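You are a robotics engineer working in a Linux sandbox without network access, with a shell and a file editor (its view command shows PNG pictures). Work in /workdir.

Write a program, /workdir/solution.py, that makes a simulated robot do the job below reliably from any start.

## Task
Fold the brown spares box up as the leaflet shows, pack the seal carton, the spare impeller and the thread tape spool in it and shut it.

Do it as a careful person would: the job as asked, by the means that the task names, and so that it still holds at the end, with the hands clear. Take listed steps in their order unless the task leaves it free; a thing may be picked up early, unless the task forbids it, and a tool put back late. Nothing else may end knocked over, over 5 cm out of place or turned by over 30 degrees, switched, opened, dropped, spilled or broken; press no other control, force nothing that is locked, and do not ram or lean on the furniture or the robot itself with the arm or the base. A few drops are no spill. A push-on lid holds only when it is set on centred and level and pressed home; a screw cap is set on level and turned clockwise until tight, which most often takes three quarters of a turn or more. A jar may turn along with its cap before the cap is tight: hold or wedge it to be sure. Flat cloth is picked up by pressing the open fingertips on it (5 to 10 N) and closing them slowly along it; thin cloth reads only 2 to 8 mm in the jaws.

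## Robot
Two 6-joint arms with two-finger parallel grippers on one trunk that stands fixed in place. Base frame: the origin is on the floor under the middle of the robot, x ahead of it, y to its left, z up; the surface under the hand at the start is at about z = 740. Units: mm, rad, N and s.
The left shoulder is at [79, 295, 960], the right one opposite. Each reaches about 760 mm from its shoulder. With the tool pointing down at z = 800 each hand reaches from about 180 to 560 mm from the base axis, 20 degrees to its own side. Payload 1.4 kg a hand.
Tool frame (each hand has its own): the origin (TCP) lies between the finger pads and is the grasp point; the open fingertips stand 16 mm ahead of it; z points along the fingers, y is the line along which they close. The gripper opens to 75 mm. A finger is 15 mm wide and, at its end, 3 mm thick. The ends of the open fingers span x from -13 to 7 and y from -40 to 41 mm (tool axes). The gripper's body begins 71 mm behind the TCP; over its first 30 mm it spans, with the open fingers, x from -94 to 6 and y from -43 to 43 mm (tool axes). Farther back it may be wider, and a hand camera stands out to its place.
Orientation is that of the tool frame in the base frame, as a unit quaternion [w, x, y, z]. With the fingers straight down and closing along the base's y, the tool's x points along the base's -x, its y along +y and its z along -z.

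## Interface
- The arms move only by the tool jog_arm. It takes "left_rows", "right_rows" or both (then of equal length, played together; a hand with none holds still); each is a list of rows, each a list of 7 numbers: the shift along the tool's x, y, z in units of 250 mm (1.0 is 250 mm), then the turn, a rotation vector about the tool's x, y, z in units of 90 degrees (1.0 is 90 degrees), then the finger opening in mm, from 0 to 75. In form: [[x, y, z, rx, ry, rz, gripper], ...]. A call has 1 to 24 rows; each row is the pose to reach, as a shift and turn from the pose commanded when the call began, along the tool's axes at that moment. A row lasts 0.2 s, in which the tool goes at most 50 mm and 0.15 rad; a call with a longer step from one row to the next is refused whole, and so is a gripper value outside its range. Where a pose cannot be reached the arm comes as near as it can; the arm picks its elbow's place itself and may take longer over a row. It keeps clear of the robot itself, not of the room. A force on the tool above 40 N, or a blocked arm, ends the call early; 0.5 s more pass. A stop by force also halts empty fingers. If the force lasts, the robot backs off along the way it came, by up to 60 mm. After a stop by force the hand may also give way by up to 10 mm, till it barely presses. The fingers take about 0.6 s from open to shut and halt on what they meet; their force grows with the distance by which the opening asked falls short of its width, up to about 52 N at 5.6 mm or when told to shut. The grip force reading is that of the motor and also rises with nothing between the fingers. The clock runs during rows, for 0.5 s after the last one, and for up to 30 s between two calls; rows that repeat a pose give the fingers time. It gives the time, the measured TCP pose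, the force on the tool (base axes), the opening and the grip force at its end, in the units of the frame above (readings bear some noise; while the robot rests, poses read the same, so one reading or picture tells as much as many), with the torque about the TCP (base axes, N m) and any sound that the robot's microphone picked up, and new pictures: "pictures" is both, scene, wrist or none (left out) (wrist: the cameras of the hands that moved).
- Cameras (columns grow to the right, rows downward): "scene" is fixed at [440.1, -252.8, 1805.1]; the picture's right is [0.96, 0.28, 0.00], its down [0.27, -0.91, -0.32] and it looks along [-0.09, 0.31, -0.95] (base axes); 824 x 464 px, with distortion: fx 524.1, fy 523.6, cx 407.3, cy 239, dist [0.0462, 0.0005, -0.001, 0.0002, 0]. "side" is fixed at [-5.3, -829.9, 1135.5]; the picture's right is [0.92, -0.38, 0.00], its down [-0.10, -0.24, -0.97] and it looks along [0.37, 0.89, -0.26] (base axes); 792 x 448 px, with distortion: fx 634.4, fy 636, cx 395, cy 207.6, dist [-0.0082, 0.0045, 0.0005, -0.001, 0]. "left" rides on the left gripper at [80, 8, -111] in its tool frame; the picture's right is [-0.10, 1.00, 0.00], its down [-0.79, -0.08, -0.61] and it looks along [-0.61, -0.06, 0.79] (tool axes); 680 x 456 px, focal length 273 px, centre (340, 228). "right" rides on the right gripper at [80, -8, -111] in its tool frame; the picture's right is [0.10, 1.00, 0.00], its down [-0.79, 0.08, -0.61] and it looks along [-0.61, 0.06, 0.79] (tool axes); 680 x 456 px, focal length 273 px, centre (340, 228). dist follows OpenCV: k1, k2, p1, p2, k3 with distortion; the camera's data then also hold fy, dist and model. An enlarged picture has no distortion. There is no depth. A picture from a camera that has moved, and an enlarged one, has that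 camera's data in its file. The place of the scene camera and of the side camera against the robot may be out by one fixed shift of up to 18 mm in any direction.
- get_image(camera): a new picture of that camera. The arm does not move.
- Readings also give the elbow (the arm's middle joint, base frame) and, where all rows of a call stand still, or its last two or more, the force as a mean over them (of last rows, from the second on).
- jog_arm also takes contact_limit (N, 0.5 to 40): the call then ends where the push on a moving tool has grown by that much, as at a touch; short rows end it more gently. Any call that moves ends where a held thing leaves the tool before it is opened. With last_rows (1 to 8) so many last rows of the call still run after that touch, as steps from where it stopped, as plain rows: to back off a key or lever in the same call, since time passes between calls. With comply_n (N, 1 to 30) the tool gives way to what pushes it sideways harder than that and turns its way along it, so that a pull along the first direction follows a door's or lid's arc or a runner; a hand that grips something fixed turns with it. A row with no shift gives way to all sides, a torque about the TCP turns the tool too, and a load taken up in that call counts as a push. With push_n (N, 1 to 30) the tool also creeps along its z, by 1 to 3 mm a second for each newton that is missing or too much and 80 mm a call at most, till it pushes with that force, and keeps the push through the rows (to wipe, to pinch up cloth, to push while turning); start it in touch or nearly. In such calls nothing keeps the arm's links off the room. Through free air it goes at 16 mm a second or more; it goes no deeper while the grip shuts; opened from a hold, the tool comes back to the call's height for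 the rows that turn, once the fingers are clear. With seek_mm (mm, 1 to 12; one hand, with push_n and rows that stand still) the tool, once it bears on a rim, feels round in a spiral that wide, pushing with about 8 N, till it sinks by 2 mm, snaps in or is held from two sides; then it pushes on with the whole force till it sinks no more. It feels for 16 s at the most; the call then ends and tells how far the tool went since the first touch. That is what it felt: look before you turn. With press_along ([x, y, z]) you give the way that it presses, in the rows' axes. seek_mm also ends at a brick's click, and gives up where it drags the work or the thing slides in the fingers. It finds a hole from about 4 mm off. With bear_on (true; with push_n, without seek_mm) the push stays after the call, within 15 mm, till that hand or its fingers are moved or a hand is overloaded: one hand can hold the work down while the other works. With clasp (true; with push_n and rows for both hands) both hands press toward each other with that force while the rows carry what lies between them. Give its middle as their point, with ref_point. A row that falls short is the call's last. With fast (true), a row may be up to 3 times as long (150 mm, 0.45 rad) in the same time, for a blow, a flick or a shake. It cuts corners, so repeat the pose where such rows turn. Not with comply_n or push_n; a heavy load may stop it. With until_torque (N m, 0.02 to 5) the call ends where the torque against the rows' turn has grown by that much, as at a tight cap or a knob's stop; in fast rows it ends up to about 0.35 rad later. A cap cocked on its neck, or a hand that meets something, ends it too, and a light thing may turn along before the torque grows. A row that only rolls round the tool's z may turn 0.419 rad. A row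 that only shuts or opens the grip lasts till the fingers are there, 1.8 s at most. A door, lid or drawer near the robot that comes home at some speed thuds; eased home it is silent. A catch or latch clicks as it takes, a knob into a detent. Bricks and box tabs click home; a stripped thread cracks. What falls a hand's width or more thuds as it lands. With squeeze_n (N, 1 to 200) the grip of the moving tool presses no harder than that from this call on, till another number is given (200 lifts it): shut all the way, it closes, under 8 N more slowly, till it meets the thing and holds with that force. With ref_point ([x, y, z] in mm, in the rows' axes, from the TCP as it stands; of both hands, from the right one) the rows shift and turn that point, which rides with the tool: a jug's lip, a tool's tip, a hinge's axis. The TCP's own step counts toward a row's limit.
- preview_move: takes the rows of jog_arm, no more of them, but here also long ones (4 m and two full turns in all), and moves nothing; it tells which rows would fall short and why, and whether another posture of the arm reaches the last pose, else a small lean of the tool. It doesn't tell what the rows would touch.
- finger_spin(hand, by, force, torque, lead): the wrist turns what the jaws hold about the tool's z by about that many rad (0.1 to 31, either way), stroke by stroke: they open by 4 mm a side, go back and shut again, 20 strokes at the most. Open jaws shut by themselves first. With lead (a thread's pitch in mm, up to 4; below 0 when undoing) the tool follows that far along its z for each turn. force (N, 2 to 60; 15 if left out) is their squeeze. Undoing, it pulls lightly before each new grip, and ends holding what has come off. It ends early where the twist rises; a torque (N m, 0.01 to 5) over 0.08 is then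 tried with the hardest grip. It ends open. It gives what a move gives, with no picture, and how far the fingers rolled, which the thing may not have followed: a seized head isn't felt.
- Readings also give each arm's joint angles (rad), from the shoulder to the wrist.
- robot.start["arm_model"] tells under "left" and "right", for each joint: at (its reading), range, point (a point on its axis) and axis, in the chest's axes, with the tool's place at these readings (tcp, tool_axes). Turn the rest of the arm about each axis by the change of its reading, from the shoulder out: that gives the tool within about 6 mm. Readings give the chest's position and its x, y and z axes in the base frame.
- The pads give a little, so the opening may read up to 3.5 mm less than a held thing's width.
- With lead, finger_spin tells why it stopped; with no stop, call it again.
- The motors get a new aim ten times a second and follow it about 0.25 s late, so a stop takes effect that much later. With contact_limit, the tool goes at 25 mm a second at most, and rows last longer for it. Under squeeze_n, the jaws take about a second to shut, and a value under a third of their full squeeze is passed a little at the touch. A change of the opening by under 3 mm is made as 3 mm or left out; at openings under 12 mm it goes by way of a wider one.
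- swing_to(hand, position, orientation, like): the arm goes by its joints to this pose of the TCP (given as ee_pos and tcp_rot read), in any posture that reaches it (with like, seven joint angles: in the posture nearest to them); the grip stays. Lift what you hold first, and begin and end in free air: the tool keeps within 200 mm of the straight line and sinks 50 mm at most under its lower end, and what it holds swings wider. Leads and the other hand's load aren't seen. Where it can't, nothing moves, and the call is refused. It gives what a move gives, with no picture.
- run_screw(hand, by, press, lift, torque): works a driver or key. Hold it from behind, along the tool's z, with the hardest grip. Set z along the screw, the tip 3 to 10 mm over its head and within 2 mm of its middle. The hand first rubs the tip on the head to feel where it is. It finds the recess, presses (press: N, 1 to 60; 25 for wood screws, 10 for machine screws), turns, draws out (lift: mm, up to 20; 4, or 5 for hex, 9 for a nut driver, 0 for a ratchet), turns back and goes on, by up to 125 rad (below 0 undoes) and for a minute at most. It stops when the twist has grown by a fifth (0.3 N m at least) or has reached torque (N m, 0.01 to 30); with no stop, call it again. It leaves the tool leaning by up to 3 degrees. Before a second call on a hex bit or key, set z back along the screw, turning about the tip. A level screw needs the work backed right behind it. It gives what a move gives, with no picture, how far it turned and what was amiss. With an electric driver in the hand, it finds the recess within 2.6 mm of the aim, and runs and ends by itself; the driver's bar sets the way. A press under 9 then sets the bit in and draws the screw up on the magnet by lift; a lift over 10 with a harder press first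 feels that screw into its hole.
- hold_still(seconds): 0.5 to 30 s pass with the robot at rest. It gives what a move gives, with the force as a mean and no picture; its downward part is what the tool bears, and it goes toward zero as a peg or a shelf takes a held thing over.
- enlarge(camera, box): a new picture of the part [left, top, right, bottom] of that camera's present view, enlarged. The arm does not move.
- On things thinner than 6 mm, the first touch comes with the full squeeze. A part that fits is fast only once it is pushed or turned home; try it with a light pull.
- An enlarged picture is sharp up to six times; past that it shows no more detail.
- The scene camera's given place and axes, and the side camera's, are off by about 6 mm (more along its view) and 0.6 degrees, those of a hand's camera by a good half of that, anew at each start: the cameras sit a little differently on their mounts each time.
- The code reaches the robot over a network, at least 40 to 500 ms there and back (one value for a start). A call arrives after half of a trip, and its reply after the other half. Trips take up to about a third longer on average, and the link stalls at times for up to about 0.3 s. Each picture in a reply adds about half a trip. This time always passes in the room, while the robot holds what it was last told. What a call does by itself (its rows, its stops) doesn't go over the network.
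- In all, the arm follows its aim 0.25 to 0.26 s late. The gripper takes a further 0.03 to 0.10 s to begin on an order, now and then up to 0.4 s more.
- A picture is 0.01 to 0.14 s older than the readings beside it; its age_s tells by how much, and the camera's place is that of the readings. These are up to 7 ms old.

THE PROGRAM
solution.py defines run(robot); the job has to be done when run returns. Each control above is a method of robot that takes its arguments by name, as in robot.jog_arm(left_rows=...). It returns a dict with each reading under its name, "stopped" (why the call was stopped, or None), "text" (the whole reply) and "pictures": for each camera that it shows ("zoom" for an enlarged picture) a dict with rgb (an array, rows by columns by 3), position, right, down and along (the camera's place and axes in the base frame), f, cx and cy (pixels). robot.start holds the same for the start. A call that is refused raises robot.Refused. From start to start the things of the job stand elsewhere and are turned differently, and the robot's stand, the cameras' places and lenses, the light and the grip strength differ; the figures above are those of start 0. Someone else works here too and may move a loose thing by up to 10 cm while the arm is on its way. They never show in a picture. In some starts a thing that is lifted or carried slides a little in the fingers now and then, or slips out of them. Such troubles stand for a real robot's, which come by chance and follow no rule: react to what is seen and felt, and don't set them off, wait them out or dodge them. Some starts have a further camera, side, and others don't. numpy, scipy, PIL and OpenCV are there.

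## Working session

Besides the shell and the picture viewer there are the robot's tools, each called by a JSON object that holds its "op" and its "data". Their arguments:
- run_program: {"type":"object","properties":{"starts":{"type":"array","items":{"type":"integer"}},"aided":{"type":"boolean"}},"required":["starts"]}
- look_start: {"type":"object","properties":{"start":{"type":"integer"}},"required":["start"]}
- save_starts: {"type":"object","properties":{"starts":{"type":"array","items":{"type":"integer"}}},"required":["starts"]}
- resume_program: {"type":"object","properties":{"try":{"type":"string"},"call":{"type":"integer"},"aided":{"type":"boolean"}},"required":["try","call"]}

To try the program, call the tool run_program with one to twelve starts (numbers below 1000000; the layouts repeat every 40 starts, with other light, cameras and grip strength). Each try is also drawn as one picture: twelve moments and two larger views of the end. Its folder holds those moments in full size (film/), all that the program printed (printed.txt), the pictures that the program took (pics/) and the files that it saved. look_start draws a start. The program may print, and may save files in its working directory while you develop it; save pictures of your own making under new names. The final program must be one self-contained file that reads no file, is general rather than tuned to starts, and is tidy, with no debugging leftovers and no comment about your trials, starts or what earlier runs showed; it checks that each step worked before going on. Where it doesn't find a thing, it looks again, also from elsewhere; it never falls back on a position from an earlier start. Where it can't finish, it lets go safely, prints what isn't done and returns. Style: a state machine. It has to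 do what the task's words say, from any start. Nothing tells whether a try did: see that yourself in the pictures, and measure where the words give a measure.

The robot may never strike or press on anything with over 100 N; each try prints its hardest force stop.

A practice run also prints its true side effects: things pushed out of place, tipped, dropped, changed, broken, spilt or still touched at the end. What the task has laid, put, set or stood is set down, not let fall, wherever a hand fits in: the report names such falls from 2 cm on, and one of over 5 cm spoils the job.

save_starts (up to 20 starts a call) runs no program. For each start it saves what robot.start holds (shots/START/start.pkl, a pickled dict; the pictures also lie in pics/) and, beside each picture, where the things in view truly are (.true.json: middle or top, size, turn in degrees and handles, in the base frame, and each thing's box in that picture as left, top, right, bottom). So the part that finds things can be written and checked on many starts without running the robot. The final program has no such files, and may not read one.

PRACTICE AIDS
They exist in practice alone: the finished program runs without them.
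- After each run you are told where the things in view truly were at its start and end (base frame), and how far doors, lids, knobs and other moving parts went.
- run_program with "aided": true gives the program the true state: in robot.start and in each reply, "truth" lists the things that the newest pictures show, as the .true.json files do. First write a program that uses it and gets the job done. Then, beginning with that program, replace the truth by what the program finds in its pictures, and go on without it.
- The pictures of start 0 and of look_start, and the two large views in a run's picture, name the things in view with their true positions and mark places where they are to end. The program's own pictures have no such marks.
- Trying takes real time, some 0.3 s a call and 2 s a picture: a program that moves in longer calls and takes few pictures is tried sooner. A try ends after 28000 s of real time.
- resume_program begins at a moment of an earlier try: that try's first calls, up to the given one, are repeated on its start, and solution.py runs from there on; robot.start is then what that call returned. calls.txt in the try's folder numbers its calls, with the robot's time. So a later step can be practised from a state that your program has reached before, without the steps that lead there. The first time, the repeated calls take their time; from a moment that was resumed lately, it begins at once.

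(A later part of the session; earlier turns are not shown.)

```bash
cd /workdir && sed -n 436,960p job.py
```

```text
class Planner:
    """Finds a hand and a way for a step, a place for the box at which there is one, and a route to that place."""

    AXES = np.arange(220, 680, 20), np.arange(-380, 580, 20), rad(np.arange(0, 360, 10))
    CORNER, VOXEL, VOXELS = np.array([-100, -800, BENCH]), 8, (140, 200, 48)
    LEVER = np.array([1, 1, 170])       # a turn of one radian counts as so many millimetres

    def __init__(self, rig, scout):
        self.rig, self.belief, self.scout = rig, rig.belief, scout
        self.field = self.things = None
        self.chosen, self.failed = [], []       # hands with their ways
        self.barred = []                        # places to which no hand can slide the box from where it is

    def note_failure(self):
        self.failed, self.chosen = self.failed + self.chosen, []

    def failures(self, hand, way):
        """How often much the same way has gone wrong."""
        return sum(hand == h and np.linalg.norm(way.tips[0] - w.tips[0]) < 25 and np.trace(way.turns[0].T @ w.turns[0]) > 2.98 for h, w in self.failed)

    def voxels(self, points):
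        cells = np.clip((points - self.CORNER) / self.VOXEL + .5, 0, np.array(self.VOXELS) - 1).astype(int)
        return tuple(np.moveaxis(cells, -1, 0))

    def map_room(self):
        """Maps how far each point lies from the robot's trunk and from the things on the bench."""
        empty, self.things = np.ones(self.VOXELS, bool), cKDTree(np.vstack([self.CORNER, *self.rig.obstacles.values()]))
        empty[self.voxels(self.things.data)] = False
        points = np.moveaxis(np.indices(self.VOXELS), 0, -1) * self.VOXEL + self.CORNER
        self.field = np.minimum(distance_transform_edt(empty) * self.VOXEL, trunk_distance(points))

    def room(self, points, places):
        """How far points that go with the box stay from all else."""
        R, t = place_frames(places)
        return self.field[self.voxels(points @ R.transpose(0, 2, 1) + t[:, None])].min(1)

    def on_bench(self, places, points):
        """How far points that go with the box stay within the bench's near edges."""
        R, t = place_frames(places)
        return ((R[:, :2, :2] @ np.transpose(points)).min(2) + t[:, :2] - self.scout.bench[0]).min(1)

    def free(self, places):
        """How much room the box has at these places; too little where it would not lie safely on the bench."""
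        points = panel_points(self.belief.angles())
        points = np.vstack([points[::60], outline_of(points), outline_of(points[points[:, 2] < 12], 20)])
        return np.minimum(self.on_bench(places, PANELS['base'][3] + PANELS['B'][3]) + 46, self.room(points, places))

    def distance_from(self, tree, places):
        """How far the box at these places stays from some points, up to 40 mm."""
        R, t = place_frames(places)
        points = panel_points(self.belief.angles())[::11] @ R.transpose(0, 2, 1) + t[:, None]
        return tree.query(points, distance_upper_bound=40)[0].min(1)

    def clear_of_box(self, ways):
        """Those ways in which the hand keeps off the panels that it is not to touch."""
        angles, trees, kept = self.belief.angles(), {}, []
        for way in ways:
            if way.touches not in trees:
                points = panel_points(angles, [name for name in NAMES if name not in way.touches])
                trees[way.touches] = cKDTree(np.vstack([points[points[:, 2] > 12], [0, 0, 1e4]]))
            poses, way.gaps = zip(*way.keys())
            way.tips, way.turns = map(np.array, zip(*poses))
            hands = np.array([(hand_points(gap) - TIP * Z) @ R.T + tip for (tip, R), gap in zip(poses, way.gaps)])
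            way.points, way.while_held = hands.reshape(-1, 3), hands[:way.held].reshape(-1, 3)
            room = trees[way.touches].query(hands[:way.still], distance_upper_bound=20)[0].min()
            if room > 6 and hands[:, -len(HAND_BODY):, 2].min() > 10:
                way.penalty = way.cost + 20 - min(room, 20)
                heights = way.points[:, 2]
                way.outline = np.vstack([way.sweeps] + [outline_of(way.points[heights < top]) for top in (heights.min() + 25, 125, 999)
                                                        if top > heights.min()])
                kept.append(way)
        return kept

    def pair(self, ways, holding):
        """Notes for each way which holds leave it room."""
        for way in ways:
            tree = cKDTree(way.while_held)
            way.holds = np.array([tree.query(hold.points[::3], distance_upper_bound=30)[0].min() > 22 for hold in holding], bool)

    def joints(self, hand, way, places):
        R, t = place_frames(places)
        q, slack = self.rig.arms[hand].chain.inverse(way.tips @ R.transpose(0, 2, 1) + t[:, None], R[:, None] @ way.turns,
                                                     self.belief.offsets(hand))
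        return q, slack.min(1)

    def reaches(self, hand, ways, places, wanted):
        """For each way and place, whether the hand gets there."""
        good = np.zeros((len(ways), len(places)), bool)
        for row, way in zip(good, ways):
            allowed = hand in way.hands and self.failures(hand, way) < 2
            left = np.flatnonzero(allowed & (self.on_bench(places, way.rests) > 100 * wanted - 5))
            left = left[self.joints(hand, way, places[left])[1] > wanted]
            left = left[self.room(way.outline, places[left]) > 8 + 70 * wanted]
            row[left] = hand not in way.reserved or self.distance_from(way.reserved[hand], places[left]) > 11 + 70 * wanted
        return good

    def ranked(self, hand, ways, place, other_arm, wanted):
        """The ways that this hand can take at a place, the best first, each with its worth and the arm's joints."""
        trees = self.things, *other_arm
        tried = [(way, *self.joints(hand, way, place)) for way, good in zip(ways, self.reaches(hand, ways, place, wanted)) if good[0]]
        tried = [(min(100 * slack[0], 30) - way.penalty - 15 * self.failures(hand, way), way, q[0]) for way, q, slack in tried]
        for worth, way, q in sorted(tried, key=lambda entry: -entry[0])[:20]:
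            room = min(self.rig.clearance(hand, k, gap, trees, False) for k, gap in zip(q, way.gaps))
            if room > 8 + 70 * wanted + 6 * self.failures(hand, way):
                yield worth + min(room - 30, 0), way, q

    def at(self, place, ways, holding, wanted):
        """The working hand, its way and the other hand's hold; or None."""
        place, choices = np.atleast_2d(place), []
        (R,), (t,) = place_frames(place)
        for hand in HANDS:
            for worth, way, q in islice(self.ranked(hand, ways, place, self.rig.parked_trees(other(hand)), wanted), 3):
                if not holding:
                    choices.append((worth, hand, way, None))
                    continue
                swept = self.rig.arm_trees(hand, q[:way.held], way.gaps)
                raised, holder = cKDTree(way.raised @ R.T + t), self.rig.arms[other(hand)].chain
                fitting = ((min(worth, hold_worth), hand, way, hold)
                           for hold_worth, hold, k in self.ranked(other(hand), list(compress(holding, way.holds)), place, swept, wanted)
                           if raised.query(holder.surface(k[-1], 10), distance_upper_bound=20)[0].min() > 14)
                choices += islice(fitting, 3)
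        return max(choices, key=lambda choice: choice[0])[1:] if choices else None

    def change(self, start, goal):
        change = goal - start
        change[..., 2] = (change[..., 2] + np.pi) % (2 * np.pi) - np.pi
        return change

    def standing_sides(self):
        return [name for name in 'LR' if self.belief.angles()[name] > 48]

    def routes(self):
        """The cost of sliding the box to each place of a grid, and each one's forerunner. Only a side can turn it."""
        here, turns = self.belief.x[Belief.BOX], (-1, 0, 1) if self.standing_sides() else (0,)
        self.grid = np.stack(np.meshgrid(*self.AXES, indexing='ij'), -1).reshape(-1, 3) + [0, 0, here[2]]
        room, shape = self.free(self.grid), [len(axis) for axis in self.AXES]
        reached = np.min([np.linalg.norm(self.grid[:, :2] - arm.chain.foot[:2], axis=1) for arm in self.rig.arms.values()], 0) < 640
        distance = np.linalg.norm(self.change(here, self.grid) * self.LEVER, axis=1)
        usable = reached & (room >= np.minimum(self.free(here[None])[0] + distance / 8 - 4, 14))
        for place in self.barred:
            usable &= np.linalg.norm(self.change(self.grid, place) * self.LEVER, axis=1) > 24
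        cells, index = np.indices(shape).reshape(3, -1).T, np.arange(len(room))
        near = np.flatnonzero(usable & (distance < 45) & np.isin((cells[:, 2] + 1) % shape[2] - 1, turns))
        links = [(np.full(len(near), len(room)), near, distance[near] + 1)]
        for step in product((-1, 0, 1), (-1, 0, 1), turns):
            to = np.ravel_multi_index((cells + step).T, shape, mode=('clip', 'clip', 'wrap'))
            keep = usable & usable[to] & (to != index)
            length = np.linalg.norm(self.change(self.grid[keep], self.grid[to[keep]]) * self.LEVER, axis=1)
            links.append((index[keep], to[keep], length * np.interp(room[to[keep]], [10, 35], [3, 1])))
        source, target, cost = map(np.concatenate, zip(*links))
        graph = csr_matrix((cost, (source, target)), (len(room) + 1,) * 2)
        cost, before = dijkstra(graph, indices=len(room), return_predecessors=True)
        return np.where(room > 16, cost[:-1], np.inf), before

    def station(self, ways, holding, wanted, farthest=np.inf):
        """A route to the nearest place at which one of the ways can be taken, or None."""
        cost, before = self.routes()
        order = np.argsort(cost)[:(cost < farthest).sum()]
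        failed, tries = np.full((1, 3), 1e4), np.full((len(HANDS), len(ways)), 40)
        for cells in np.array_split(order, len(order) // 1000 + 1):
            likely = np.array([self.reaches(hand, ways, self.grid[cells], wanted) for hand in HANDS])
            for hand, works in zip(HANDS, likely) if holding else ():
                left = np.flatnonzero(works.any(0))
                held = self.reaches(other(hand), holding, self.grid[cells[left]], wanted)
                works[:, left] &= np.array([way.holds for way in ways]) @ held
            for cell, works in zip(cells, np.moveaxis(likely, -1, 0)):
                if not (tries[works] > 0).any() or np.linalg.norm(self.change(self.grid[cell], failed) * self.LEVER, axis=1).min() < 38:
                    continue
                if self.at(self.grid[cell], ways, holding, wanted):
                    route = [cell]
                    while before[route[0]] < len(self.grid):
                        route.insert(0, before[route[0]])
                    return list(self.grid[route])
                failed, tries = np.vstack([failed, self.grid[cell]]), tries - works
        return None

    def surest(self, ways, holding):
        """The ways up to the lowest grade for which a place is near enough."""
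        for grade in sorted({way.grade for way in ways})[:-1]:
            surer = [way for way in ways if way.grade <= grade]
            if self.station(surer, holding, .16, 420):
                return surer
        return ways

    def path(self, goal):
        """Places on the straight way from where the box is to the goal."""
        start = self.belief.x[Belief.BOX]
        change = self.change(start, goal)
        return start + np.linspace(0, 1, int(np.linalg.norm(change * self.LEVER) / 14) + 2)[:, None] * change

    def carrier(self, route):
        """The farthest place of a route to which one hand can slide the box, with that hand and its hold; or None."""
        angles, changes = self.belief.angles(), self.change(self.belief.x[Belief.BOX], np.array(route)) * self.LEVER
        by_side = handles(self.standing_sides(), angles)
        if np.linalg.norm(changes[-1]) < 3:
            holding = []
        elif not by_side or len(self.barred) > 3 and angles['F'] < 80 and abs(changes[0, 2]) < 3:
            holding, route = self.clear_of_box(holds(25)), route[:1] if by_side else route
        else:
            holding = self.clear_of_box(by_side)
        for goal in route[::-1]:
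            path = self.path(goal)
            room = self.free(path)
            if goal is not route[0] and room.min() < min(room[0] - 5, 12):
                continue
            tried = [(hand, way, *self.joints(hand, way, path)) for hand in HANDS for way in holding]
            tried = [(way.penalty + 15 * self.failures(hand, way) - min(100 * slack.min(), 30), hand, way, q) for hand, way, q, slack in tried
                     if slack.min() > .08 and self.room(way.outline, path).min() > 13]
            for _, hand, way, q in sorted(tried, key=lambda entry: entry[0])[:12]:
                trees = self.things, *self.rig.parked_trees(other(hand))
                if min(self.rig.clearance(hand, k, way.GAP, trees, False) for k in q[::3, 1]) > 12:
                    self.chosen = [(hand, way)]
                    return goal, hand, way
        self.barred.append(route[0])
        return None


# ---------------------------------------------------------------- the steps

class Carrier:
    """Picks the parts up from the bench and sets them down on it."""

    ABOVE, LEANS = 58, (-25, -12, 0, 15, 25, 35, 44)

    def __init__(self, rig, scout):
        self.rig, self.scout = rig, scout
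        self.failed = []        # hands with the poses at which they did not get or set down a part
        self.goes = Counter()   # how often each part was to be laid aside

    def note(self, *args, **options):
        pass

    def trees(self, hand, part, with_box=True):
        """All that a hand has to keep clear of while it handles a part."""
        R, t = self.rig.belief.box()
        things = [points for name, points in self.rig.obstacles.items() if name != part.name]
        things += [panel_points(self.rig.belief.angles()) @ R.T + t] * with_box
        return cKDTree(np.vstack(things)), *self.rig.parked_trees(other(hand))

    def worth(self, hand, poses, gap, trees):
        """How easily a hand gets to these poses; 0 if it does not."""
        q, slack = self.rig.arms[hand].chain.inverse(*map(np.array, zip(*poses)), self.rig.belief.offsets(hand))
        room = slack.min() > .03 and min(self.rig.clearance(hand, k, gap, trees, False) for k in q)
        (tip, R), *_ = poses
        failures = sum(hand == h and np.linalg.norm(tip - t) < 25 and np.trace(R.T @ turned) > 2.8 for h, t, turned in self.failed)
        return (min(100 * slack.min(), 25) + 1.5 * min(room, 20)) * (room > 6) * max(1 - failures / 2, 0)

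    def takes(self, hand, part, place, leans, trees, crosswise=False):
        """The ways in which a hand can take a part at a place, the best first."""
        takes = [Take(direction, lean) for lean in leans for direction in range(0, 360, 15 if part.is_round else 90 if crosswise else 180)]
        worth = [self.worth(hand, [take.pose(place), take.pose(place, self.ABOVE)], 75, trees) for take in takes]
        order = np.argsort([.3 * abs(take.lean) - w for take, w in zip(takes, worth)])
        return [takes[i] for i in order if worth[i]]

    def room_needed(self, part, lean):
        """For each hand that can take a part, at least once the box is out of its way, a tree of the room that this takes."""
        needed = {}
        for with_box, hand in product((True, False), HANDS):
            if hand not in needed and (takes := self.takes(hand, part, part.place, [lean], self.trees(hand, part, with_box))):
                chain = self.rig.arms[hand].chain
                joints = [chain.inverse(*takes[0].pose(part.place, up))[0] for up in (0, self.ABOVE)]
                needed[hand] = cKDTree(np.vstack([chain.surface(q, 75) for q in joints]))
        return needed

    def confirm(self, hand, part):
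        """Looks from the hand whether the part still lies where it was."""
        before = part.place
        if part not in self.scout.spot_parts(self.rig.glance(hand)):
            part.missed.append(before)
            self.scout.put_down(part, None)
            raise Trouble(f'the {part.name} is not where it was')
        if np.linalg.norm((part.place - before) * [1, 1, 50]) > 25:
            raise Trouble(f'the {part.name} has been moved')

    def straddle(self, hand, part, take):
        """Sets the open fingertips on the bench, on both sides of a part's middle."""
        rig, (tip, R) = self.rig, take.pose(part.place)
        rig.move(hand, dict(tip=tip + 35 * Z, R=R), dict(tip=tip + 5 * Z, step=8))
        rig.settle(hand, 2)
        rig.touch_down(hand)
        for _ in range(2):
            here = rig.tip(hand)[0]
            place = self.scout.sight(part, rig.glance(hand), tip[2] - here[2])
            off = np.zeros(3) if place is None else (tip - here + place - part.place) * [1, 1, 0]
            self.note('  straddle', here - tip, place is not None, off @ R)
            if abs(off @ np.cross(R[:, 1], Z)) < 4 or np.linalg.norm(off) > 25:
                break
            rig.shift(hand, 10 * Z, off)
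            rig.touch_down(hand)

    def pick(self, hand, part, take):
        rig, arm = self.rig, self.rig.arms[hand]
        rig.park(other(hand))
        self.failed.append((hand, *take.pose(part.place)))      # until it has worked
        rig.travel(hand, *take.pose(part.place, self.ABOVE), 75)
        self.confirm(hand, part)
        self.straddle(hand, part, take)
        rig.move(hand, dict(grip=0, rows=7), squeeze_n=rig.PART_SQUEEZE)
        place, (tip, R) = part.place, take.pose(part.place)
        self.note(' picked', part.name, place[:2], take.direction, take.lean, hand=hand, truth=True)
        self.scout.put_down(part, None)
        if not -9 < arm.gap - np.ptp(part.corners @ heading(take.direction + 90)) < 4:
            raise Trouble(f'the {part.name} is not between the fingers')
        arm.load = (part.points(place) - tip) @ R + TIP * Z
        rig.move(hand, dict(tip=tip + 34 * Z, step=10))
        self.still_holds(hand, part)
        self.failed.pop()

    def still_holds(self, hand, part):
        if self.rig.arms[hand].gap < 25:
            raise Trouble(f'the {part.name} has slipped out of the fingers')

    def release(self, hand, gap, up):
        arm = self.rig.arms[hand]
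        arm.grip, arm.load = arm.gap, None
        self.rig.move(hand, dict(grip=gap), dict(rows=3), squeeze_n=200)
        self.rig.move(hand, dict(tip=self.rig.tip(hand)[0] + up * Z, step=10))

    def set_down(self, hand, part, take, place):
        """False, with the part still in the hand, if there is no bench to be felt."""
        self.failed.append((hand, *take.pose(place)))
        self.rig.travel(hand, *take.pose(place, 34), 0)
        self.still_holds(hand, part)
        self.rig.move(hand, dict(tip=take.pose(place, 6)[0], step=8))
        if not self.rig.touch_down(hand):
            self.rig.move(hand, dict(tip=take.pose(place, 34)[0], step=8))
            return False
        self.release(hand, 75, self.ABOVE)
        self.scout.put_down(part, place)
        self.confirm(hand, part)
        self.failed.pop()
        return True

    def move_aside(self, part):
        """Lays a part far to the right, where it is out of the way and handy to pack; False if no hand can take it."""
        for each in self.scout.parts:
            self.scout.locate(each)
        (x0, y0), (x1, y1) = self.scout.bench
        spots = np.mgrid[y0 + 100:y1 - 100:25, max(x0 + 70, 290):x1 - 55:25].reshape(2, -1).T[:, ::-1]
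        for hand in HANDS[::-1]:
            trees, foot = self.trees(hand, part), self.rig.arms[hand].chain.foot
            takes = self.takes(hand, part, part.place, self.LEANS, trees, True)
            for spot in spots[trees[0].query(np.insert(spots, 2, BENCH, axis=1))[0] > 75] if takes else ():
                for take, swerve in product(takes[:4], (0, 45, -45, 90, -90)):
                    place = np.array([*spot, np.arctan2(*(foot[:2] - spot)[::-1]) + rad(swerve - take.direction)])
                    if all(self.worth(hand, [t.pose(place), t.pose(place, self.ABOVE)], 75, trees) > 42
                           for t in (take, Take(take.direction * part.is_round, 15))):
                        self.carry(hand, part, take, place)
                        return True
        return False

    def carry(self, hand, part, take, place):
        self.note('aside', hand, part.name, place[:2])
        self.goes[part] += 1
        origin = part.place
        self.pick(hand, part, take)
        if self.set_down(hand, part, take, place):
            part.aside = place
        else:
            self.scout.bench[0, 1] = max(self.scout.bench[0, 1], place[1] + 20)
            self.set_down(hand, part, take, origin)

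    def pull(self, part):
        """Hooks the shut fingertips into a part that lies too far off and draws it nearer."""
        rig, hand = self.rig, self.scout.nearer_hand(part.points(part.place).mean(0))
        trees, home = self.trees(hand, part), unit([*rig.arms[hand].chain.foot[:2] - part.place[:2], 0])

        def tips(R):
            tip = np.array([*part.place[:2], BENCH + part.height - 4]) - (part.catch(-home) + 9) * home + 2 * R[:, 0] * [1, 1, 0]
            return tip + 40 * Z + 25 * home, tip, tip + 90 * home, tip + 100 * home + 50 * Z

        turns = [upright(home, lean) @ turn(Z, rad(roll)) for lean in (36, 42, 48, 54, 60) for roll in (-90, 90, -65, 65)]
        worth = [min(self.worth(hand, [(tip, R) for tip in tips(R)], 0, trees), 45) for R in turns]
        if not max(worth):
            raise Trouble(f'the {part.name} is out of reach')
        R = turns[np.argmax(worth)]
        rig.park(other(hand))
        rig.travel(hand, tips(R)[0], R, 75)
        self.confirm(hand, part)
        _, hooked, nearer, off = tips(R)
        rig.move(hand, dict(tip=hooked + 16 * Z, grip=0, rows=5))
        rig.settle(hand, 2)
        rig.move(hand, dict(tip=hooked, step=3), dict(force=-2 * Z, rows=2), dict(tip=nearer, force=home - 2 * Z, step=4),
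                 dict(force=0 * Z, rows=2), dict(tip=nearer + 20 * Z, step=4), dict(tip=off, step=10), dict(grip=75, rows=3))
        self.note(' pulled', part.name, np.argmax(worth), hand=hand, truth=True)
        self.scout.put_down(part, None)
        self.scout.spot_parts(rig.glance(hand))

    def clear_away(self):
        """Moves aside that part which lies most in the way; False if there is none left."""
        loose = [part for part in self.scout.parts if part.place is not None and part.spot is None]
        loose = [part for part in loose if not part.lies_near(part.aside, 40) and self.goes[part] < 4]
        return any(map(self.move_aside, sorted(loose, key=lambda part: np.linalg.norm(part.place[:2] - (400, 50)))))


class Folder:
    """The steps that are done on the box."""

    def __init__(self, rig, scout):
        self.rig, self.belief, self.scout, self.planner = rig, rig.belief, scout, Planner(rig, scout)
        self.carrier = Carrier(rig, scout)
        self.outcomes = ()
        self.tight = []     # sides that may be in a wing's way

    def note(self, *args, **options):
        pass

    def leg(self, pose, **options):
        R, t = self.belief.box()
        return dict(tip=R @ pose[0] + t, R=R @ pose[1], **options)

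    def local(self, point):
        R, t = self.belief.box()
        return (point - t) @ R

    def miss(self, hand, pose):
        """How far the fingertips are from a pose, in the box frame."""
        return self.local(self.rig.tip(hand)[0]) - pose[0]

    def insist(self, hand, pose, direction):
        """Pushes harder along a direction of the box frame while a crease holds the fingertips back; gives by how much."""
        force, extra = self.rig.arms[hand].force, 0
        for _ in range(4):
            short = -self.miss(hand, pose) @ direction
            if short < 1.5 or extra > 3.5:
                break
            extra = min(extra + .3 + .2 * short, 4)
            self.rig.move(hand, dict(force=force + extra * self.belief.box()[0] @ direction, rows=2), dict())
        return extra

    def approach(self, hand, pose, grip):
        """Goes to a pose by the box and looks at it from there."""
        self.rig.travel(hand, **self.leg(pose), grip=grip)
        before = self.belief.x[Belief.BOX].copy()
        self.check(hand)
        if np.linalg.norm(self.planner.change(before, self.belief.x[Belief.BOX]) * Planner.LEVER) > 22:
            raise Trouble('the box has been moved')

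    def check(self, hand, guesses=({},)):
        if not self.belief.explain([self.rig.glance(hand)], guesses):
            raise Trouble('the box does not look as expected')

    def has_card(self, hand):
        return 1 < self.rig.arms[hand].gap < 5

    def prepare(self, ways, holding=()):
        """Chooses how to do a step, having first slid the box to where it can be done."""
        planner, self.outcomes = self.planner, ()
        planner.chosen, planner.barred = [], []
        wanted, all_ways, holding = len(holding), planner.clear_of_box(ways), planner.clear_of_box(holding)
        if not all_ways or wanted and not holding:
            raise Trouble('the box leaves the hand no room')
        planner.pair(all_ways, holding)
        for count in range(18):
            self.scout.spot_parts(self.rig.overview())
            planner.map_room()
            ways = planner.surest(all_ways, holding) if count % 6 == 0 else ways
            here, margins = self.belief.x[Belief.BOX], (.07, .14, .22) if count else (.12,)
            choice = next(filter(None, (planner.at(here, ways, holding, margin) for margin in margins)), None)
            if choice:
                self.note('plan', choice[0], choice[1].label, choice[2] and choice[2].label)
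                self.rig.park(other(choice[0]))
                self.outcomes = choice[1].outcomes
                planner.chosen = [(hand, way) for hand, way in zip((choice[0], other(choice[0])), choice[1:]) if way]
                return choice
            route = planner.station(ways, holding, .22) or planner.station(ways, holding, .14)
            if not route and self.carrier.clear_away():
                continue
            route = route or planner.station(ways, holding, .09)
            if route and (slide := planner.carrier(route)):
                self.slide(*slide)
                planner.barred = []
            elif not route and planner.failed:
                planner.failed = []
            elif not route:
                break
        raise Trouble('there is no place at which the hands reach the box')

    def slide(self, goal, hand, way):
        """Slides the box over the bench: by a standing side, or under two fingertips while it is flat."""
        rig, by_side = self.rig, isinstance(way, Grasp)
        self.note('slide', hand, way.label, goal[:2], deg(goal[2]))
        self.rig.park(other(hand))
        if by_side:
            self.approach(hand, way.pose(40), way.GAP)
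            way.angles[way.name] = 87 if way.angles['F'] > 80 else min(self.belief.angles()[way.name] + way.rise, 87)
            rig.move(hand, self.leg(way.pose(), step=10), dict(grip=0, rows=5))
            if not self.has_card(hand):
                raise Trouble('the side is not between the fingers')
        else:
            self.hold(hand, way, 5)
        rows, path = [], self.planner.path(goal)
        force = 0 * Z if by_side else 2 * unit([*(path[-1] - path[0])[:2], 0]) - 5 * Z
        for place in path[1:]:
            self.belief.x[Belief.BOX] = place
            rows += rig.line(hand, **self.leg(way.pose()), force=force)
        rig.play(hand, rows)
        if by_side:
            rig.move(hand, dict(rows=2), dict(grip=way.GAP - 6, rows=4), self.leg(way.pose(45)), dict(grip=75, rows=2))
            self.belief.box_nudged(way.rise / 2, way.rise / 8)
        else:
            rig.move(hand, dict(rows=2), dict(force=-2 * Z, rows=4))
            self.let_go(hand, way)
        self.measure(hand)

    def ease_out(self, name):
        hand, way, _ = self.prepare(handles([name], self.belief.angles()))
        self.slide(self.belief.x[Belief.BOX].copy(), hand, way)

    def hold(self, hand, way, press=12):
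        self.approach(hand, way.pose(30), way.GAP)
        self.rig.move(hand, self.leg(way.pose(6)), self.leg(way.pose(-2), step=3))
        self.rig.move(hand, self.leg(way.pose(), force=-press * Z))
        self.belief.box_nudged(4, 1)

    def let_go(self, hand, way):
        self.rig.move(hand, dict(force=0 * Z), self.leg(way.pose(30)))
        self.belief.box_nudged(3, 1)

    def measure(self, hand, spread=8, otherwise=(), **expected):
        """Looks how far the creases stand after a step that may also have nudged the box."""
        self.belief.expect(spread, **expected)
        self.belief.box_nudged()
        self.check(hand, [{}, *otherwise])
        self.note(' seen', {n: f'{self.belief.angles()[n]:.0f}+-{self.belief.spread(n):.1f}' for n in expected}, truth=True)
```

```bash
cd /workdir && sed -n 960,1531p job.py
```

```text
        self.note(' seen', {n: f'{self.belief.angles()[n]:.0f}+-{self.belief.spread(n):.1f}' for n in expected}, truth=True)

    def pinch(self, hand, way):
        """Lifts the edge of a flat panel so that it stays off the bench."""
        rig, arm, width, tilt = self.rig, self.rig.arms[hand], way.width, -4
        gap = width + 7
        middle = width + 4.5 - gap / 2

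        def tilting_moment():
            moment = arm.moment - np.cross(TIP * arm.pose[1][:, 2] / 1000, arm.felt)
            return -moment @ self.belief.box()[0] @ way.axis

        def rolled(tilt):
            pose = way.pose(middle - gap / 2, 3, tilt, -gap / 2)
            return self.leg(pose, force=-7 / max(np.hypot(*pose[1][:2, 2]), .44) * Z, point=-way.outer * gap / 2 * Y)

        self.approach(hand, way.pose(middle, 30, tilt), 75)
        rig.move(hand, self.leg(way.pose(middle, 8, tilt), grip=gap, rows=3), self.leg(way.pose(middle, -1.5, tilt), step=3))
        rig.move(hand, self.leg(way.pose(middle, 1, tilt), force=-16 * Z))
        for count in range(16):     # until both fingertips bear
            outer_bears = tilting_moment() <= -.004 * gap
            if count and not outer_bears:
                break
            tilt += .5 if outer_bears else -2
            rig.move(hand, self.leg(way.pose(middle, 1, tilt), rows=2))
        moments = [tilting_moment()]  # dev
        tilt -= .5 * (tilting_moment() > .1)
        rig.move(hand, self.leg(way.pose(middle, 1, tilt), rows=2))
        moments += [tilting_moment()]  # dev
        rig.move(hand, dict(grip=width - 10, rows=8), squeeze_n=9 * arm.eased)      # less than makes the inner finger slide
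        moments += [tilting_moment()]  # dev
        gap, middle = arm.gap, (self.local(rig.tip(hand)[0]) - way.origin) @ way.out - 2
        gaps, level = [gap], tilt  # dev
        for goal, step in ((6, 1.2), (20, 3), (32, 3), (Pinch.TILT, 4)):
            if arm.gap < width - 8:
                break
            rig.move(hand, *map(rolled, between(tilt, goal, step)))
            tilt = goal
            gaps.append(arm.gap)  # dev
        else:
            rig.dwell(6)
        self.note('pinched', way.label[1:3], way.name, level, count, round(arm.eased, 2), *moments, gaps, truth=True)
        if tilt > 20:
            rig.move(hand, *map(rolled, between(tilt, 20, 5)))
        arm.grip = arm.gap
        rig.move(hand, dict(grip=75, force=0 * Z, rows=3), self.leg(way.pose(middle - gap / 2, 25, min(tilt, 15), -37)),
                 self.leg(way.pose(5, 45, 5, -37)), squeeze_n=200)
        likely = np.interp(tilt, [20, 32, Pinch.TILT], [0, 7, 18])
        self.measure(hand, 5, [{way.name: 18 * (likely < 10)}], **{way.name: likely})

    def scoop(self, hand, way):
        """Gets the outer finger under a lifted edge and shuts the jaws; gives how far from the crease the tips are."""
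        rig, tilt, angle = self.rig, way.SCOOP, self.belief.angles()[way.name]
        edge_x, edge_w = way.width * cos(angle), way.width * sin(angle)
        depth = min((edge_w - 5) / cos(tilt), 20)
        x, w, radius = edge_x + depth * sin(tilt), edge_w - depth * cos(tilt), way.width - depth

        def outer_tip(x, w, **options):
            return self.leg(way.pose(x, w, tilt, 16), **options)

        self.approach(hand, way.pose(x + 22, edge_w + 20, tilt, 16), 32)
        rig.move(hand, outer_tip(x + 10, w + 4, step=8), outer_tip(x + 6, w, step=4))
        rig.settle(hand, 1.5)
        rig.move(hand, outer_tip(x - 1, w, step=3))
        rig.settle(hand)
        rig.move(hand, dict(grip=4, rows=4), dict(), squeeze_n=10)
        rig.move(hand, self.leg(way.polar(radius - 1, 90 + tilt), step=4), dict(grip=0), dict(rows=2), squeeze_n=200)
        return radius

    def swing(self, hand, way):
        """Takes a lifted panel by its faces and bends it so far that it stays nearly upright."""
        rig, radius = self.rig, self.scoop(hand, way)
        top = way.top if way.width - radius > 10 else 75       # a shallow hold only serves to raise the edge further
        angle, held = 90 + way.SCOOP, self.has_card(hand)
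        if held:
            rig.move(hand, *[self.leg(way.polar(radius, a), force=-np.interp(a, [100, 130], [3, 6]) * Z)
                             for a in between(angle, top, 4)])
            rig.dwell(12 if top > 120 else 5)
            self.note(' held', way.width - radius, hand=hand, truth=True)
            angle = max(springs_back_to(top), angle)
            rig.move(hand, *[self.leg(way.polar(radius, a), force=0 * Z) for a in between(top, angle, 4)])
        rig.move(hand, dict(grip=24, rows=4), self.leg(way.polar(way.width + 15, angle)), self.leg(way.viewing(), grip=75))
        if held and top == way.FULL:      # the ears have rubbed on the walls beside them
            self.belief.expect(4, **{way.name + ear: -11 for ear in 'FB'})
        self.measure(hand, 6, [{way.name: a} for a in (0, 20, 40, 62)], **{way.name: springs_back_to(top) if held else 20})
        return held and top == way.top

    def lift_edge(self, hand, way):
        for _ in range(6):
            if way.width * sin(self.belief.angles()[way.name]) > 12.5:
                return
            self.pinch(hand, way)
        raise Trouble(f'the edge of panel {way.name} does not come up')

    def stand(self, names):
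        """Stands up whichever of these sides is handiest; the first one may only be raised enough to turn the box by."""
        angles, tops = self.belief.angles(), [Swing.FULL] + [Swing.PART] * (not self.planner.standing_sides())
        hand, way, _ = self.prepare([(Swing if angles[name] > 17 else Stand)(name, side, lean, top) for name in names
                                     for side in (1, -1) for lean in (-12, 0, 12, 25, 35) for top in tops])
        for _ in range(3):
            self.lift_edge(hand, way)
            if self.swing(hand, way):
                return
            if self.belief.angles()[way.name] < 20:     # the finger has pushed at the edge instead of getting under it
                self.pinch(hand, way)

    def lift_inner_wall(self):
        hand, way, _ = self.prepare([Pinch('I', side, lean) for side in (1, -1) for lean in (-12, 0, 12, 25, 35)])
        self.lift_edge(hand, way)

    def turn_an_ear(self, names):
        angles = self.belief.angles()
        spots = [150, 205] + ([-85, -150] if angles['I'] < 5 else [100])
        hand, way, hold = self.prepare([EarTurn(name, angles, flip, lean) for name in names for flip in (1, -1)
                                        for lean in (-12, 0, 12)], holds(*spots))
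        self.rig.park(hand)
        self.hold(other(hand), hold)
        self.turn_ear(hand, way)
        self.let_go(other(hand), hold)

    def turn_ear(self, hand, way):
        rig, side = self.rig, way.name[0]
        self.approach(hand, way.first(40), 62)
        way.angles = self.belief.angles()
        start, rest = way.start(), springs_back_to(way.TOP)
        rig.move(hand, self.leg(way.first(), step=10), dict(grip=0, rows=7))
        rig.move(hand, self.leg(way.at(start), rows=2), *[self.leg(way.at(a)) for a in between(start, way.TOP, 5)])
        self.rig.dwell(12)
        self.note(' turned', hand=hand, truth=True)
        blocked = np.linalg.norm(self.miss(hand, way.at(way.TOP))) > 6
        rig.move(hand, *[self.leg(way.at(a)) for a in between(way.TOP, rest, 5)])
        rig.move(hand, dict(grip=24, rows=4), self.leg(way.at(rest, 40)), dict(grip=75, rows=2))
        self.measure(hand, 3, **{way.name: rest - 15 * blocked, side: way.SIDE})
        if blocked:
            self.planner.note_failure()

    def raise_wall(self, hand, way):
        rig, radius, inward = self.rig, self.scoop(hand, way.inner), self.belief.box()[0] @ Y
        if not self.has_card(hand):
            raise Trouble('the inner wall is not between the fingers')
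        rig.move(hand, *[self.leg(way.by_inner_wall(*k[:2], radius), force=k[2] * inward - k[3] * Z) for k in filled_in(way.RISE, 5)])
        self.note(' rise', hand=hand, truth=True)
        self.insist(hand, way.by_inner_wall(*way.RISE[-1, :2], radius), Y)
        rig.dwell(7)
        self.note(' risen', hand=hand, truth=True)
        rig.move(hand, dict(force=0 * Z, rows=3), *[self.leg(way.by_inner_wall(wall, 20, radius)) for wall in between(85, way.RAISED, 6)])
        rig.move(hand, dict(grip=30, rows=4), self.leg(way.by_inner_wall(way.RAISED, 20, 72), step=12),
                 self.leg(way.deep(way.RAISED, way.FLAT, 80), grip=75, rows=3))
        self.belief.expect(1.5, T=2)
        self.measure(hand, 5, F=way.RAISED, I=26)

    def break_top(self, hand, way):
        """With the jaws nearly in line with the wall, their depth does not hang on how the creases stand."""
        rig, wall, Rb = self.rig, np.clip(self.belief.angles()['F'], 45, 58), self.belief.box()[0]
        self.approach(hand, way.deep(wall, way.FLAT, 80), 75)
        pose, deeper = way.deep(wall, way.FLAT), 0
        for count in range(4):      # the closing jaws may ride up on the bent inner wall
            rig.move(hand, dict(grip=30 if count else 75, rows=3), self.leg(way.deep(wall, way.FLAT, -deeper), step=10))
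            rig.settle(hand)
            rig.move(hand, dict(grip=4, rows=8), dict(rows=2), dict(grip=0), dict(rows=2))
            short = -self.miss(hand, pose) @ pose[1][:, 2]
            self.note(' deep', deeper, short, self.miss(hand, pose), hand=hand, truth=True)
            if -1 < short < 1.5:
                break
            deeper = np.clip(deeper + .6 * (short - .3), -3, 4)

        def legs(*path):
            return [self.leg(way.deep(w, t), force=outward * Rb @ (sin(w) * way.out - cos(w) * Z) - down * Z)
                    for w, t, outward, down in filled_in(path, 10)]

        broken, steep = (way.LOW, way.TOP, 6, 0), (*way.AGAIN, -3, 3)
        rig.move(hand, *legs((wall, way.FLAT, 2, 0), ((wall + way.LOW) / 2, 55, 6, 0), broken))
        if np.linalg.norm(self.miss(hand, way.deep(way.LOW, way.TOP))) > 25:
            raise Trouble('the top of the front wall does not bend')
        rig.dwell(10)
        self.note(' top', hand=hand, truth=True)
        rig.move(hand, *legs(broken, (60, 60, -3, 1.5), steep))     # a push on a wall that leans far out would tip the box
        self.insist(hand, way.deep(*way.AGAIN), Y)
        rig.dwell(9)
        self.note(' again', hand=hand, truth=True)
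        rig.move(hand, *legs(steep, (way.RAISED, 55, 0, 0)), dict(grip=36, rows=4), self.leg(way.deep(way.RAISED, 60, 80)),
                 dict(grip=75, rows=2))
        self.measure(hand, 5, F=way.RAISED, T=52, I=15)

    def tuck(self, hand, way):
        """Rolls the inner wall over and squeezes it against the front wall until its tabs click into their slots."""
        rig, self.rig.clicks = self.rig, 0
        self.approach(hand, way.behind(self.belief.angles()['F'], 10, 60), 75)
        wall, inward = self.belief.angles()['F'], self.belief.box()[0] @ Y
        rig.move(hand, self.leg(way.behind(wall, 10), step=10))
        rig.settle(hand, 2)
        rig.move(hand, self.leg(way.behind(wall), step=4), *[
            self.leg(way.behind(a), force=min(1 + (a - wall) / 10, way.TUCK[0, 3]) * inward) for a in between(wall, 90, 5)])
        stiff = 1 + self.insist(hand, way.behind(90), Y) / way.TUCK[0, 3]
        self.note(' up', stiff, self.miss(hand, way.behind(90)), hand=hand, truth=True)
        for stage in zip(way.TUCK, way.TUCK[1:]):
            rig.move(hand, *[self.leg(way.astride(*k[:3]), grip=k[2], force=stiff * (k[3] * inward - k[4] * Z)) for k in filled_in(stage, 6)])
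        self.note(' roll', self.miss(hand, way.astride(*way.TUCK[-1, :3])), hand=hand, truth=True)
        self.clamp(hand, way)

    def clamp(self, hand, way):
        """Squeezes the inner wall over its slots. A light hold, pressed down, then slips and drags the tabs in."""
        rig = self.rig
        rig.move(hand, self.leg(way.astride(9, 0, 12), grip=12, force=0 * Z, rows=10), dict(rows=2))
        self.note(' clamp', hand=hand, truth=True)
        for squeeze in (12, 18):
            if rig.clicks:
                break
            rig.move(hand, dict(grip=15, rows=3), self.leg(way.astride(16, 0, 12), rows=3), squeeze_n=200)
            rig.move(hand, dict(grip=0, rows=7), squeeze_n=squeeze)
            for push in (16, 22, 26, 29, 32):
                if not rig.clicks:
                    rig.move(hand, dict(force=-push * Z), dict(rows=4))
            self.note(' drag', squeeze, rig.arms[hand].force[2], hand=hand, truth=True)
            rig.move(hand, dict(force=0 * Z))
        rig.move(hand, self.leg(way.pose(-3.5, 12, 0), grip=40 if rig.clicks else 75, rows=5), self.leg(way.pose(-3.5, 80, 0), step=10),
                 dict(grip=75, rows=2), squeeze_n=200)
        self.measure(hand, 1 if rig.clicks else 8, way.outcomes[-5:], **way.LOCKED)

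    def roll(self):
        hand, way, hold = self.prepare([Roll(side, lean) for side in (1, -1) for lean in (0, 10)], holds(100, 150))
        self.rig.park(hand)
        self.hold(other(hand), hold)
        if self.belief.angles()['T'] < 35 and self.belief.angles()['F'] < 12:
            self.raise_wall(hand, way)
        if self.belief.angles()['T'] < 35 and self.belief.angles()['F'] > 12:
            self.break_top(hand, way)
        if self.belief.angles()['T'] > 35 and self.belief.angles()['F'] < 75:
            self.tuck(hand, way)
        if self.belief.angles()['F'] > 75 and not self.rig.clicks:
            self.approach(hand, way.pose(-3.5, 80, 0), 75)
            self.rig.move(hand, self.leg(way.pose(-3.5, 9, 0), grip=36, step=10))
            self.clamp(hand, way)
        self.let_go(other(hand), hold)

    def grasp_wall(self, hand, way, press=5):
        self.approach(hand, way.pose(45), way.GAP)
        self.rig.move(hand, self.leg(way.pose(), step=10), dict(grip=0, rows=5))
        self.has_wall(hand)
        self.rig.move(hand, self.leg(way.pose(), force=-press * Z))
        self.belief.box_nudged(4, 2)

    def has_wall(self, hand):
        if not 6 < self.rig.arms[hand].gap < 14:
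            raise Trouble('the front wall is not between the fingers')

    def release_wall(self, hand, way):
        self.rig.move(hand, dict(force=0 * Z), dict(grip=26, rows=4), self.leg(way.pose(32), step=12))

    def raise_back_wall(self):
        """The wall springs half way back when the box is set down again."""
        rig = self.rig
        hand, way, _ = self.prepare(wall_grasps(Tip, self.belief.angles()['base']))

        def tip_to(angle):
            rig.move(hand, *[self.leg(way.at(a), force=-np.interp(a, [45, way.TOP], [.5, 4]) * Z) for a in between(way.start, angle, 4)])
            way.start = angle
            self.note(' tipped', angle, self.miss(hand, way.pose()), hand=hand, truth=True)
            self.has_wall(hand)

        self.grasp_wall(hand, way, .5)
        tip_to(way.TOP)
        rig.dwell(12)
        self.has_wall(hand)
        tip_to(0)
        self.release_wall(hand, way)
        rig.move(hand, self.leg(way.pose(60), grip=75))
        self.belief.expect(.1, base=0)
        self.belief.expect(3, lid=0)
        self.measure(hand, 6, [{'B': 0}, {'B': 20}], B=way.REST)

    def fold_one(self, names):
        """A wing would turn the box, so the other hand holds it; the flap only presses it on the bench."""
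        rig, angles = self.rig, self.belief.angles()
        hand, way, hold = self.prepare([Fold(name, angles, flip, lean) for name in names for flip in (1, -1)
                                        for lean in (0, 16, 32, 46)], () if 'flap' in names else wall_grasps())
        if hold:
            rig.park(hand)
            self.grasp_wall(other(hand), hold)
        self.approach(hand, way.at(way.start(), 60), 75)
        way.angles = self.belief.angles()
        start, rest = way.start(), springs_back_to(way.top)
        self.note(' before', way.angles['B'], way.angles['lid'], way.angles[way.name], hand=hand, truth=True)
        rig.move(hand, self.leg(way.at(start), step=10))
        rig.settle(hand, 2)
        self.note(' astride', hand=hand, truth=True)
        rig.move(hand, dict(grip=4, rows=10), dict(rows=2), dict(grip=0), dict(rows=2))
        self.note(' closed', self.miss(hand, way.at(start)), hand=hand, truth=True)
        if not self.has_card(hand):
            raise Trouble(f'panel {way.name} is not between the fingers')
        rig.move(hand, *[self.leg(way.at(a)) for a in between(start, way.top, 4)])
        rig.dwell(12)
        self.note(' held', self.miss(hand, way.at(way.top)), hand=hand, truth=True)
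        short = not self.has_card(hand) or np.linalg.norm(self.miss(hand, way.at(way.top))) > 10
        rig.move(hand, *[self.leg(way.at(a)) for a in between(way.top, rest, 4)])
        rig.move(hand, dict(grip=30, rows=4), self.leg(way.at(rest, 35), step=10), self.leg(way.at(rest, 60), grip=75))
        if hold:
            self.release_wall(other(hand), hold)
        self.belief.expect(3, B=way.angles['B'], lid=way.angles['lid'])
        self.measure(hand, 4, way.outcomes[:4], **{way.name: rest - 25 * short})

    def push_lid(self, hand, way, path):
        """Gives how far the fingertips end from where they should, in the box frame."""
        Rb = self.belief.box()[0]
        for a, b in zip(path, path[1:]):
            steps = np.linspace(a, b, int(np.abs(np.subtract(b, a) / [5, 5, 5, 7]).max()) + 2)[1:]
            self.rig.move(hand, *[self.leg(way.at(*k), grip=k[3], force=Rb @ way.push(*k), point=way.rear * k[3] / 2 * Y) for k in steps])
            self.note(' lid', b, self.miss(hand, way.at(*b)), hand=hand, truth=True)
        return self.miss(hand, way.at(*path[-1]))

    def push_lid_upright(self):
        """One hand holds the front wall while the other pushes the back wall and the lid up against the ears."""
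        rig, angles = self.rig, self.belief.angles()
        ways = [Shut(angles, side, lean, u) for side in (1, -1) for u in (-25, 0, 25) for lean in (-12, 0, 12, 25)]
        hand, way, hold = self.prepare(ways, wall_grasps())
        rig.park(hand)
        self.grasp_wall(other(hand), hold)
        self.approach(hand, way.at(*way.start, 70), 75)
        angles = self.belief.angles()
        start = np.array([angles['B'], angles['lid'], -35, 75])
        rig.move(hand, self.leg(way.at(*start - [3, 0, 0, 0]), step=10))
        if self.push_lid(hand, way, [start, *way.RAISE])[1] > 6:
            raise Trouble('something keeps the lid from coming upright')
        rig.dwell(5)
        return hand, way, hold

    def lower(self, hand, way):
        """Lowers a part into the box in stages, and takes it out again if the hand comes to rest on a wall."""
        self.rig.move(hand, self.leg(way.pose(way.ABOVE - 6)))
        for up in (45, 28, 5):
            self.rig.move(hand, self.leg(way.pose(up), step=6), dict())
            if up > 5 and self.miss(hand, way.pose(up))[2] < 14:
                self.rig.settle(hand, 1.5)
            if self.miss(hand, way.pose(up))[2] > (8 if up > 5 else 20):
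                self.rig.move(hand, self.leg(way.pose(way.ABOVE), step=8))
                raise Trouble('something keeps the hand from coming down into the box')
            self.note('  lower', up, self.miss(hand, way.pose(up)))

    def make_handy(self, part):
        """Brings a part to where a hand can take it in a way that also fits into the box."""
        carrier = self.carrier
        if carrier.move_aside(part):
            return
        around = cKDTree(shell([-100, -100, 0], [100, 100, 200], 20) + [*part.place[:2], BENCH])
        if carrier.failed:
            carrier.failed = []
        elif self.planner.distance_from(around, self.belief.x[None, Belief.BOX])[0] > 14:
            carrier.pull(part)
        else:       # the box is in the way
            ways = handles('LR', self.belief.angles())
            for way in ways:
                way.reserved = dict.fromkeys(HANDS, around)
            self.prepare(ways)

    def pack(self, part):
        rig, scout, carrier = self.rig, self.scout, self.carrier
        others = [packed.points(packed.spot)[:, :2] for packed in scout.parts if packed.spot is not None]
        needed = {lean: carrier.room_needed(part, lean) for lean in (0, 15, 24)}
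        ways = [Put(part, direction, lean, needed[lean], others) for lean in needed if needed[lean]
                for direction in range(0, 360, 15 if part.is_round else 180)]
        ways = [way for way in ways if way.fits]
        if not ways:
            return self.make_handy(part)
        hand, way, _ = self.prepare(ways)
        place = part.place
        take = next(iter(carrier.takes(hand, part, place, [way.take.lean], carrier.trees(hand, part))), None)
        if take is None:
            return None
        carrier.pick(hand, part, take)
        try:
            self.approach(hand, way.pose(way.ABOVE), 0)
            carrier.still_holds(hand, part)
            self.lower(hand, way)
        except Trouble:
            carrier.still_holds(hand, part)
            carrier.set_down(hand, part, take, place)
            raise
        rig.move(hand, self.leg(way.pose(4, way.final), step=3))
        rig.settle(hand, 2)
        rig.move(hand, self.leg(way.pose(-1, way.final), step=3))
        self.note(' put', part.name, way.final, hand=hand, truth=True)
        carrier.release(hand, way.gap, way.ABOVE)
        self.belief.box_nudged(2, 1)
        rig.move(hand, dict(grip=75, rows=2))
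        R, t = self.belief.box()
        scout.put_down(part, (R @ way.final + t) * [1, 1, 0] + self.belief.x[Belief.BOX][2] * Z, way.final)
        if part not in scout.spot_parts(rig.glance(hand)):
            scout.put_down(part, None)
        self.note(' packed', part.name, part.spot, truth=True)

    def shut(self):
        rig = self.rig
        hand, way, hold = self.push_lid_upright()
        path = way.CLOSE.copy()
        too_high = self.push_lid(hand, way, path[:4])[2]        # then the jaws lie nearer to the crease and have to shut further
        path[4:7, 3] = np.clip(path[3, 3] - 1.3 * too_high - 2 * self.planner.failures(hand, way), 22, path[3, 3])
        ahead = self.push_lid(hand, way, path[3:5])[1]
        self.release_wall(other(hand), hold)
        rig.park(other(hand))
        if self.push_lid(hand, way, path[4:6])[1] > ahead + 7:
            self.tight = ['L', 'R']
            self.push_lid(hand, way, path[5:1:-1])
            raise Trouble('a wing does not go in')
        if self.push_lid(hand, way, path[5:7])[2] > 6:
            self.push_lid(hand, way, path[6:3:-1])
            raise Trouble('the flap does not go in')
        self.push_lid(hand, way, path[6:9])
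        self.press_lid(hand, way)

    def press_lid(self, hand, way):
        """Holds the lid down for a while, so that its creases take a set."""
        rig, down = self.rig, way.CLOSE[-1]
        self.push_lid(hand, way, way.CLOSE[-2:])
        rig.move(hand, self.leg(way.at(*down), force=-8 * Z))
        rig.dwell(15)
        self.note(' pressed', hand=hand, truth=True)
        rig.move(hand, dict(force=0 * Z, rows=3), self.leg(way.at(*down, 12), step=2), self.leg(way.at(*down, 70), grip=75, step=6))
        self.measure(hand, 3, way.outcomes[-3:-1], **way.SHUT)

    def shut_fully(self):
        hand, way, _ = self.prepare([PressShut(self.belief.angles(), side, lean, 0) for side in (1, -1) for lean in (-12, 0, 12, 25)])
        self.approach(hand, way.at(*way.CLOSE[-2], 50), 75)
        self.press_lid(hand, way)


# ---------------------------------------------------------------- the state machine

class State(Enum):
    SURVEY = 'finding the blank and the parts'
    SIDES = 'standing the sides up'
    BACK_EARS = 'turning the back ears in'
    FRONT_EARS = 'turning the front ears in'
    FRONT_WALL = 'rolling the front wall over the ears'
    BACK_WALL = 'raising the back wall'
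    WINGS = 'folding the wings and the flap'
    PACK = 'packing the parts'
    SHUT = 'shutting the lid'
    RECOVER = 'letting go and looking anew'
    DONE = 'done'


class Job:
    """Each state checks whether its step is done and passes on, or else has a go at it and stays."""

    GOES = 20       # in any one state

    def __init__(self, robot):
        self.rig = Rig(robot)
        self.belief, self.scout = self.rig.belief, Scout(self.rig)
        self.folder = Folder(self.rig, self.scout)
        self.state = self.interrupted = State.SURVEY
        self.goes = Counter()

    @property
    def troubles(self):
        """What a step may raise; a picture that makes no sense may also upset the reckoning."""
        return Trouble, self.rig.robot.Refused, ArithmeticError, LookupError, ValueError, cv2.error

    def run(self):
        while self.state is not State.DONE:
            self.goes[self.state] += 1
            if self.goes[self.state] > self.GOES * (2 if self.state is State.RECOVER else 1):
                return self.give_up()
            try:
                self.state = getattr(self, self.state.name.lower())()
            except self.troubles as trouble:
                print(f'While {self.state.value}: {trouble}.')
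                if self.state is not State.RECOVER:
                    self.interrupted = self.state
                    self.folder.planner.note_failure()
                self.state = State.RECOVER
        print('The box is folded, packed and shut.')

    def short_of(self, **angles):
        return [name for name, angle in angles.items() if self.belief.angles()[name] < angle]

    def survey(self):
        self.scout.survey()
        return State.SIDES

    def sides(self):
        names = self.short_of(L=83, R=83)
        if not names:
            return State.BACK_EARS
        self.folder.stand(names)
        return State.SIDES

    def back_ears(self):
        names = self.short_of(LB=76, RB=76)
        if not names:
            return State.FRONT_EARS
        self.folder.turn_an_ear(names)
        return State.BACK_EARS

    def front_ears(self):
        names = self.short_of(LF=76, RF=76)
        if not names:
            return State.FRONT_WALL
        if len(names) == 2 and self.short_of(I=13):     # later the ears would be in the hand's way
            self.folder.lift_inner_wall()
        else:
            self.folder.turn_an_ear(names)
        return State.FRONT_EARS

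    def front_wall(self):
        if self.rig.clicks and not self.short_of(F=82):
            self.belief.expect(.5, **Roll.LOCKED, L=89.7, R=89.7, LF=89.6, RF=89.6)
            return State.BACK_WALL
        self.folder.roll()
        return State.FRONT_WALL

    def back_wall(self):
        if self.short_of(base=12):
            self.belief.expect(.1, base=0)
            if not self.short_of(B=28):
                return State.WINGS
        self.folder.raise_back_wall()
        return State.BACK_WALL

    def wings(self):
        names = self.short_of(LW=82, RW=82) or self.short_of(flap=62)
        if not names:
            return State.PACK
        self.folder.fold_one(names)
        return State.WINGS

    def pack(self):
        for part in self.scout.parts:
            self.scout.locate(part)
            if part.spot is None:
                self.folder.pack(part)
                return State.PACK
        self.scout.count_packed()
        return State.PACK if any(part.spot is None for part in self.scout.parts) else State.SHUT

    def shut(self):
        if self.folder.tight:
            self.folder.ease_out(self.folder.tight.pop())
            return State.SHUT
        if self.short_of(B=78, lid=74):
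            self.folder.shut()
            return State.SHUT
        if self.short_of(B=83, lid=88):
            self.folder.shut_fully()
            return State.SHUT
        for hand in HANDS:
            self.rig.park(hand)
        return State.DONE

    def let_go(self):
        last = self.rig.last_moved
        for hand in (last, other(last)):
            self.rig.back_off(hand)
        for hand in (last, other(last)):
            self.rig.park(hand)

    def recover(self):
        self.let_go()
        if self.interrupted is not State.SURVEY:
            self.scout.look_round(self.folder.outcomes)
        return self.interrupted

    def give_up(self):
        with suppress(*self.troubles):
            self.let_go()
        steps = list(State)[:-2]
        first = steps.index(self.interrupted if self.state is State.RECOVER else self.state)
        print('Not done:', '; '.join(state.value for state in steps[first:]))


def run(robot):
    Job(robot).run()
```

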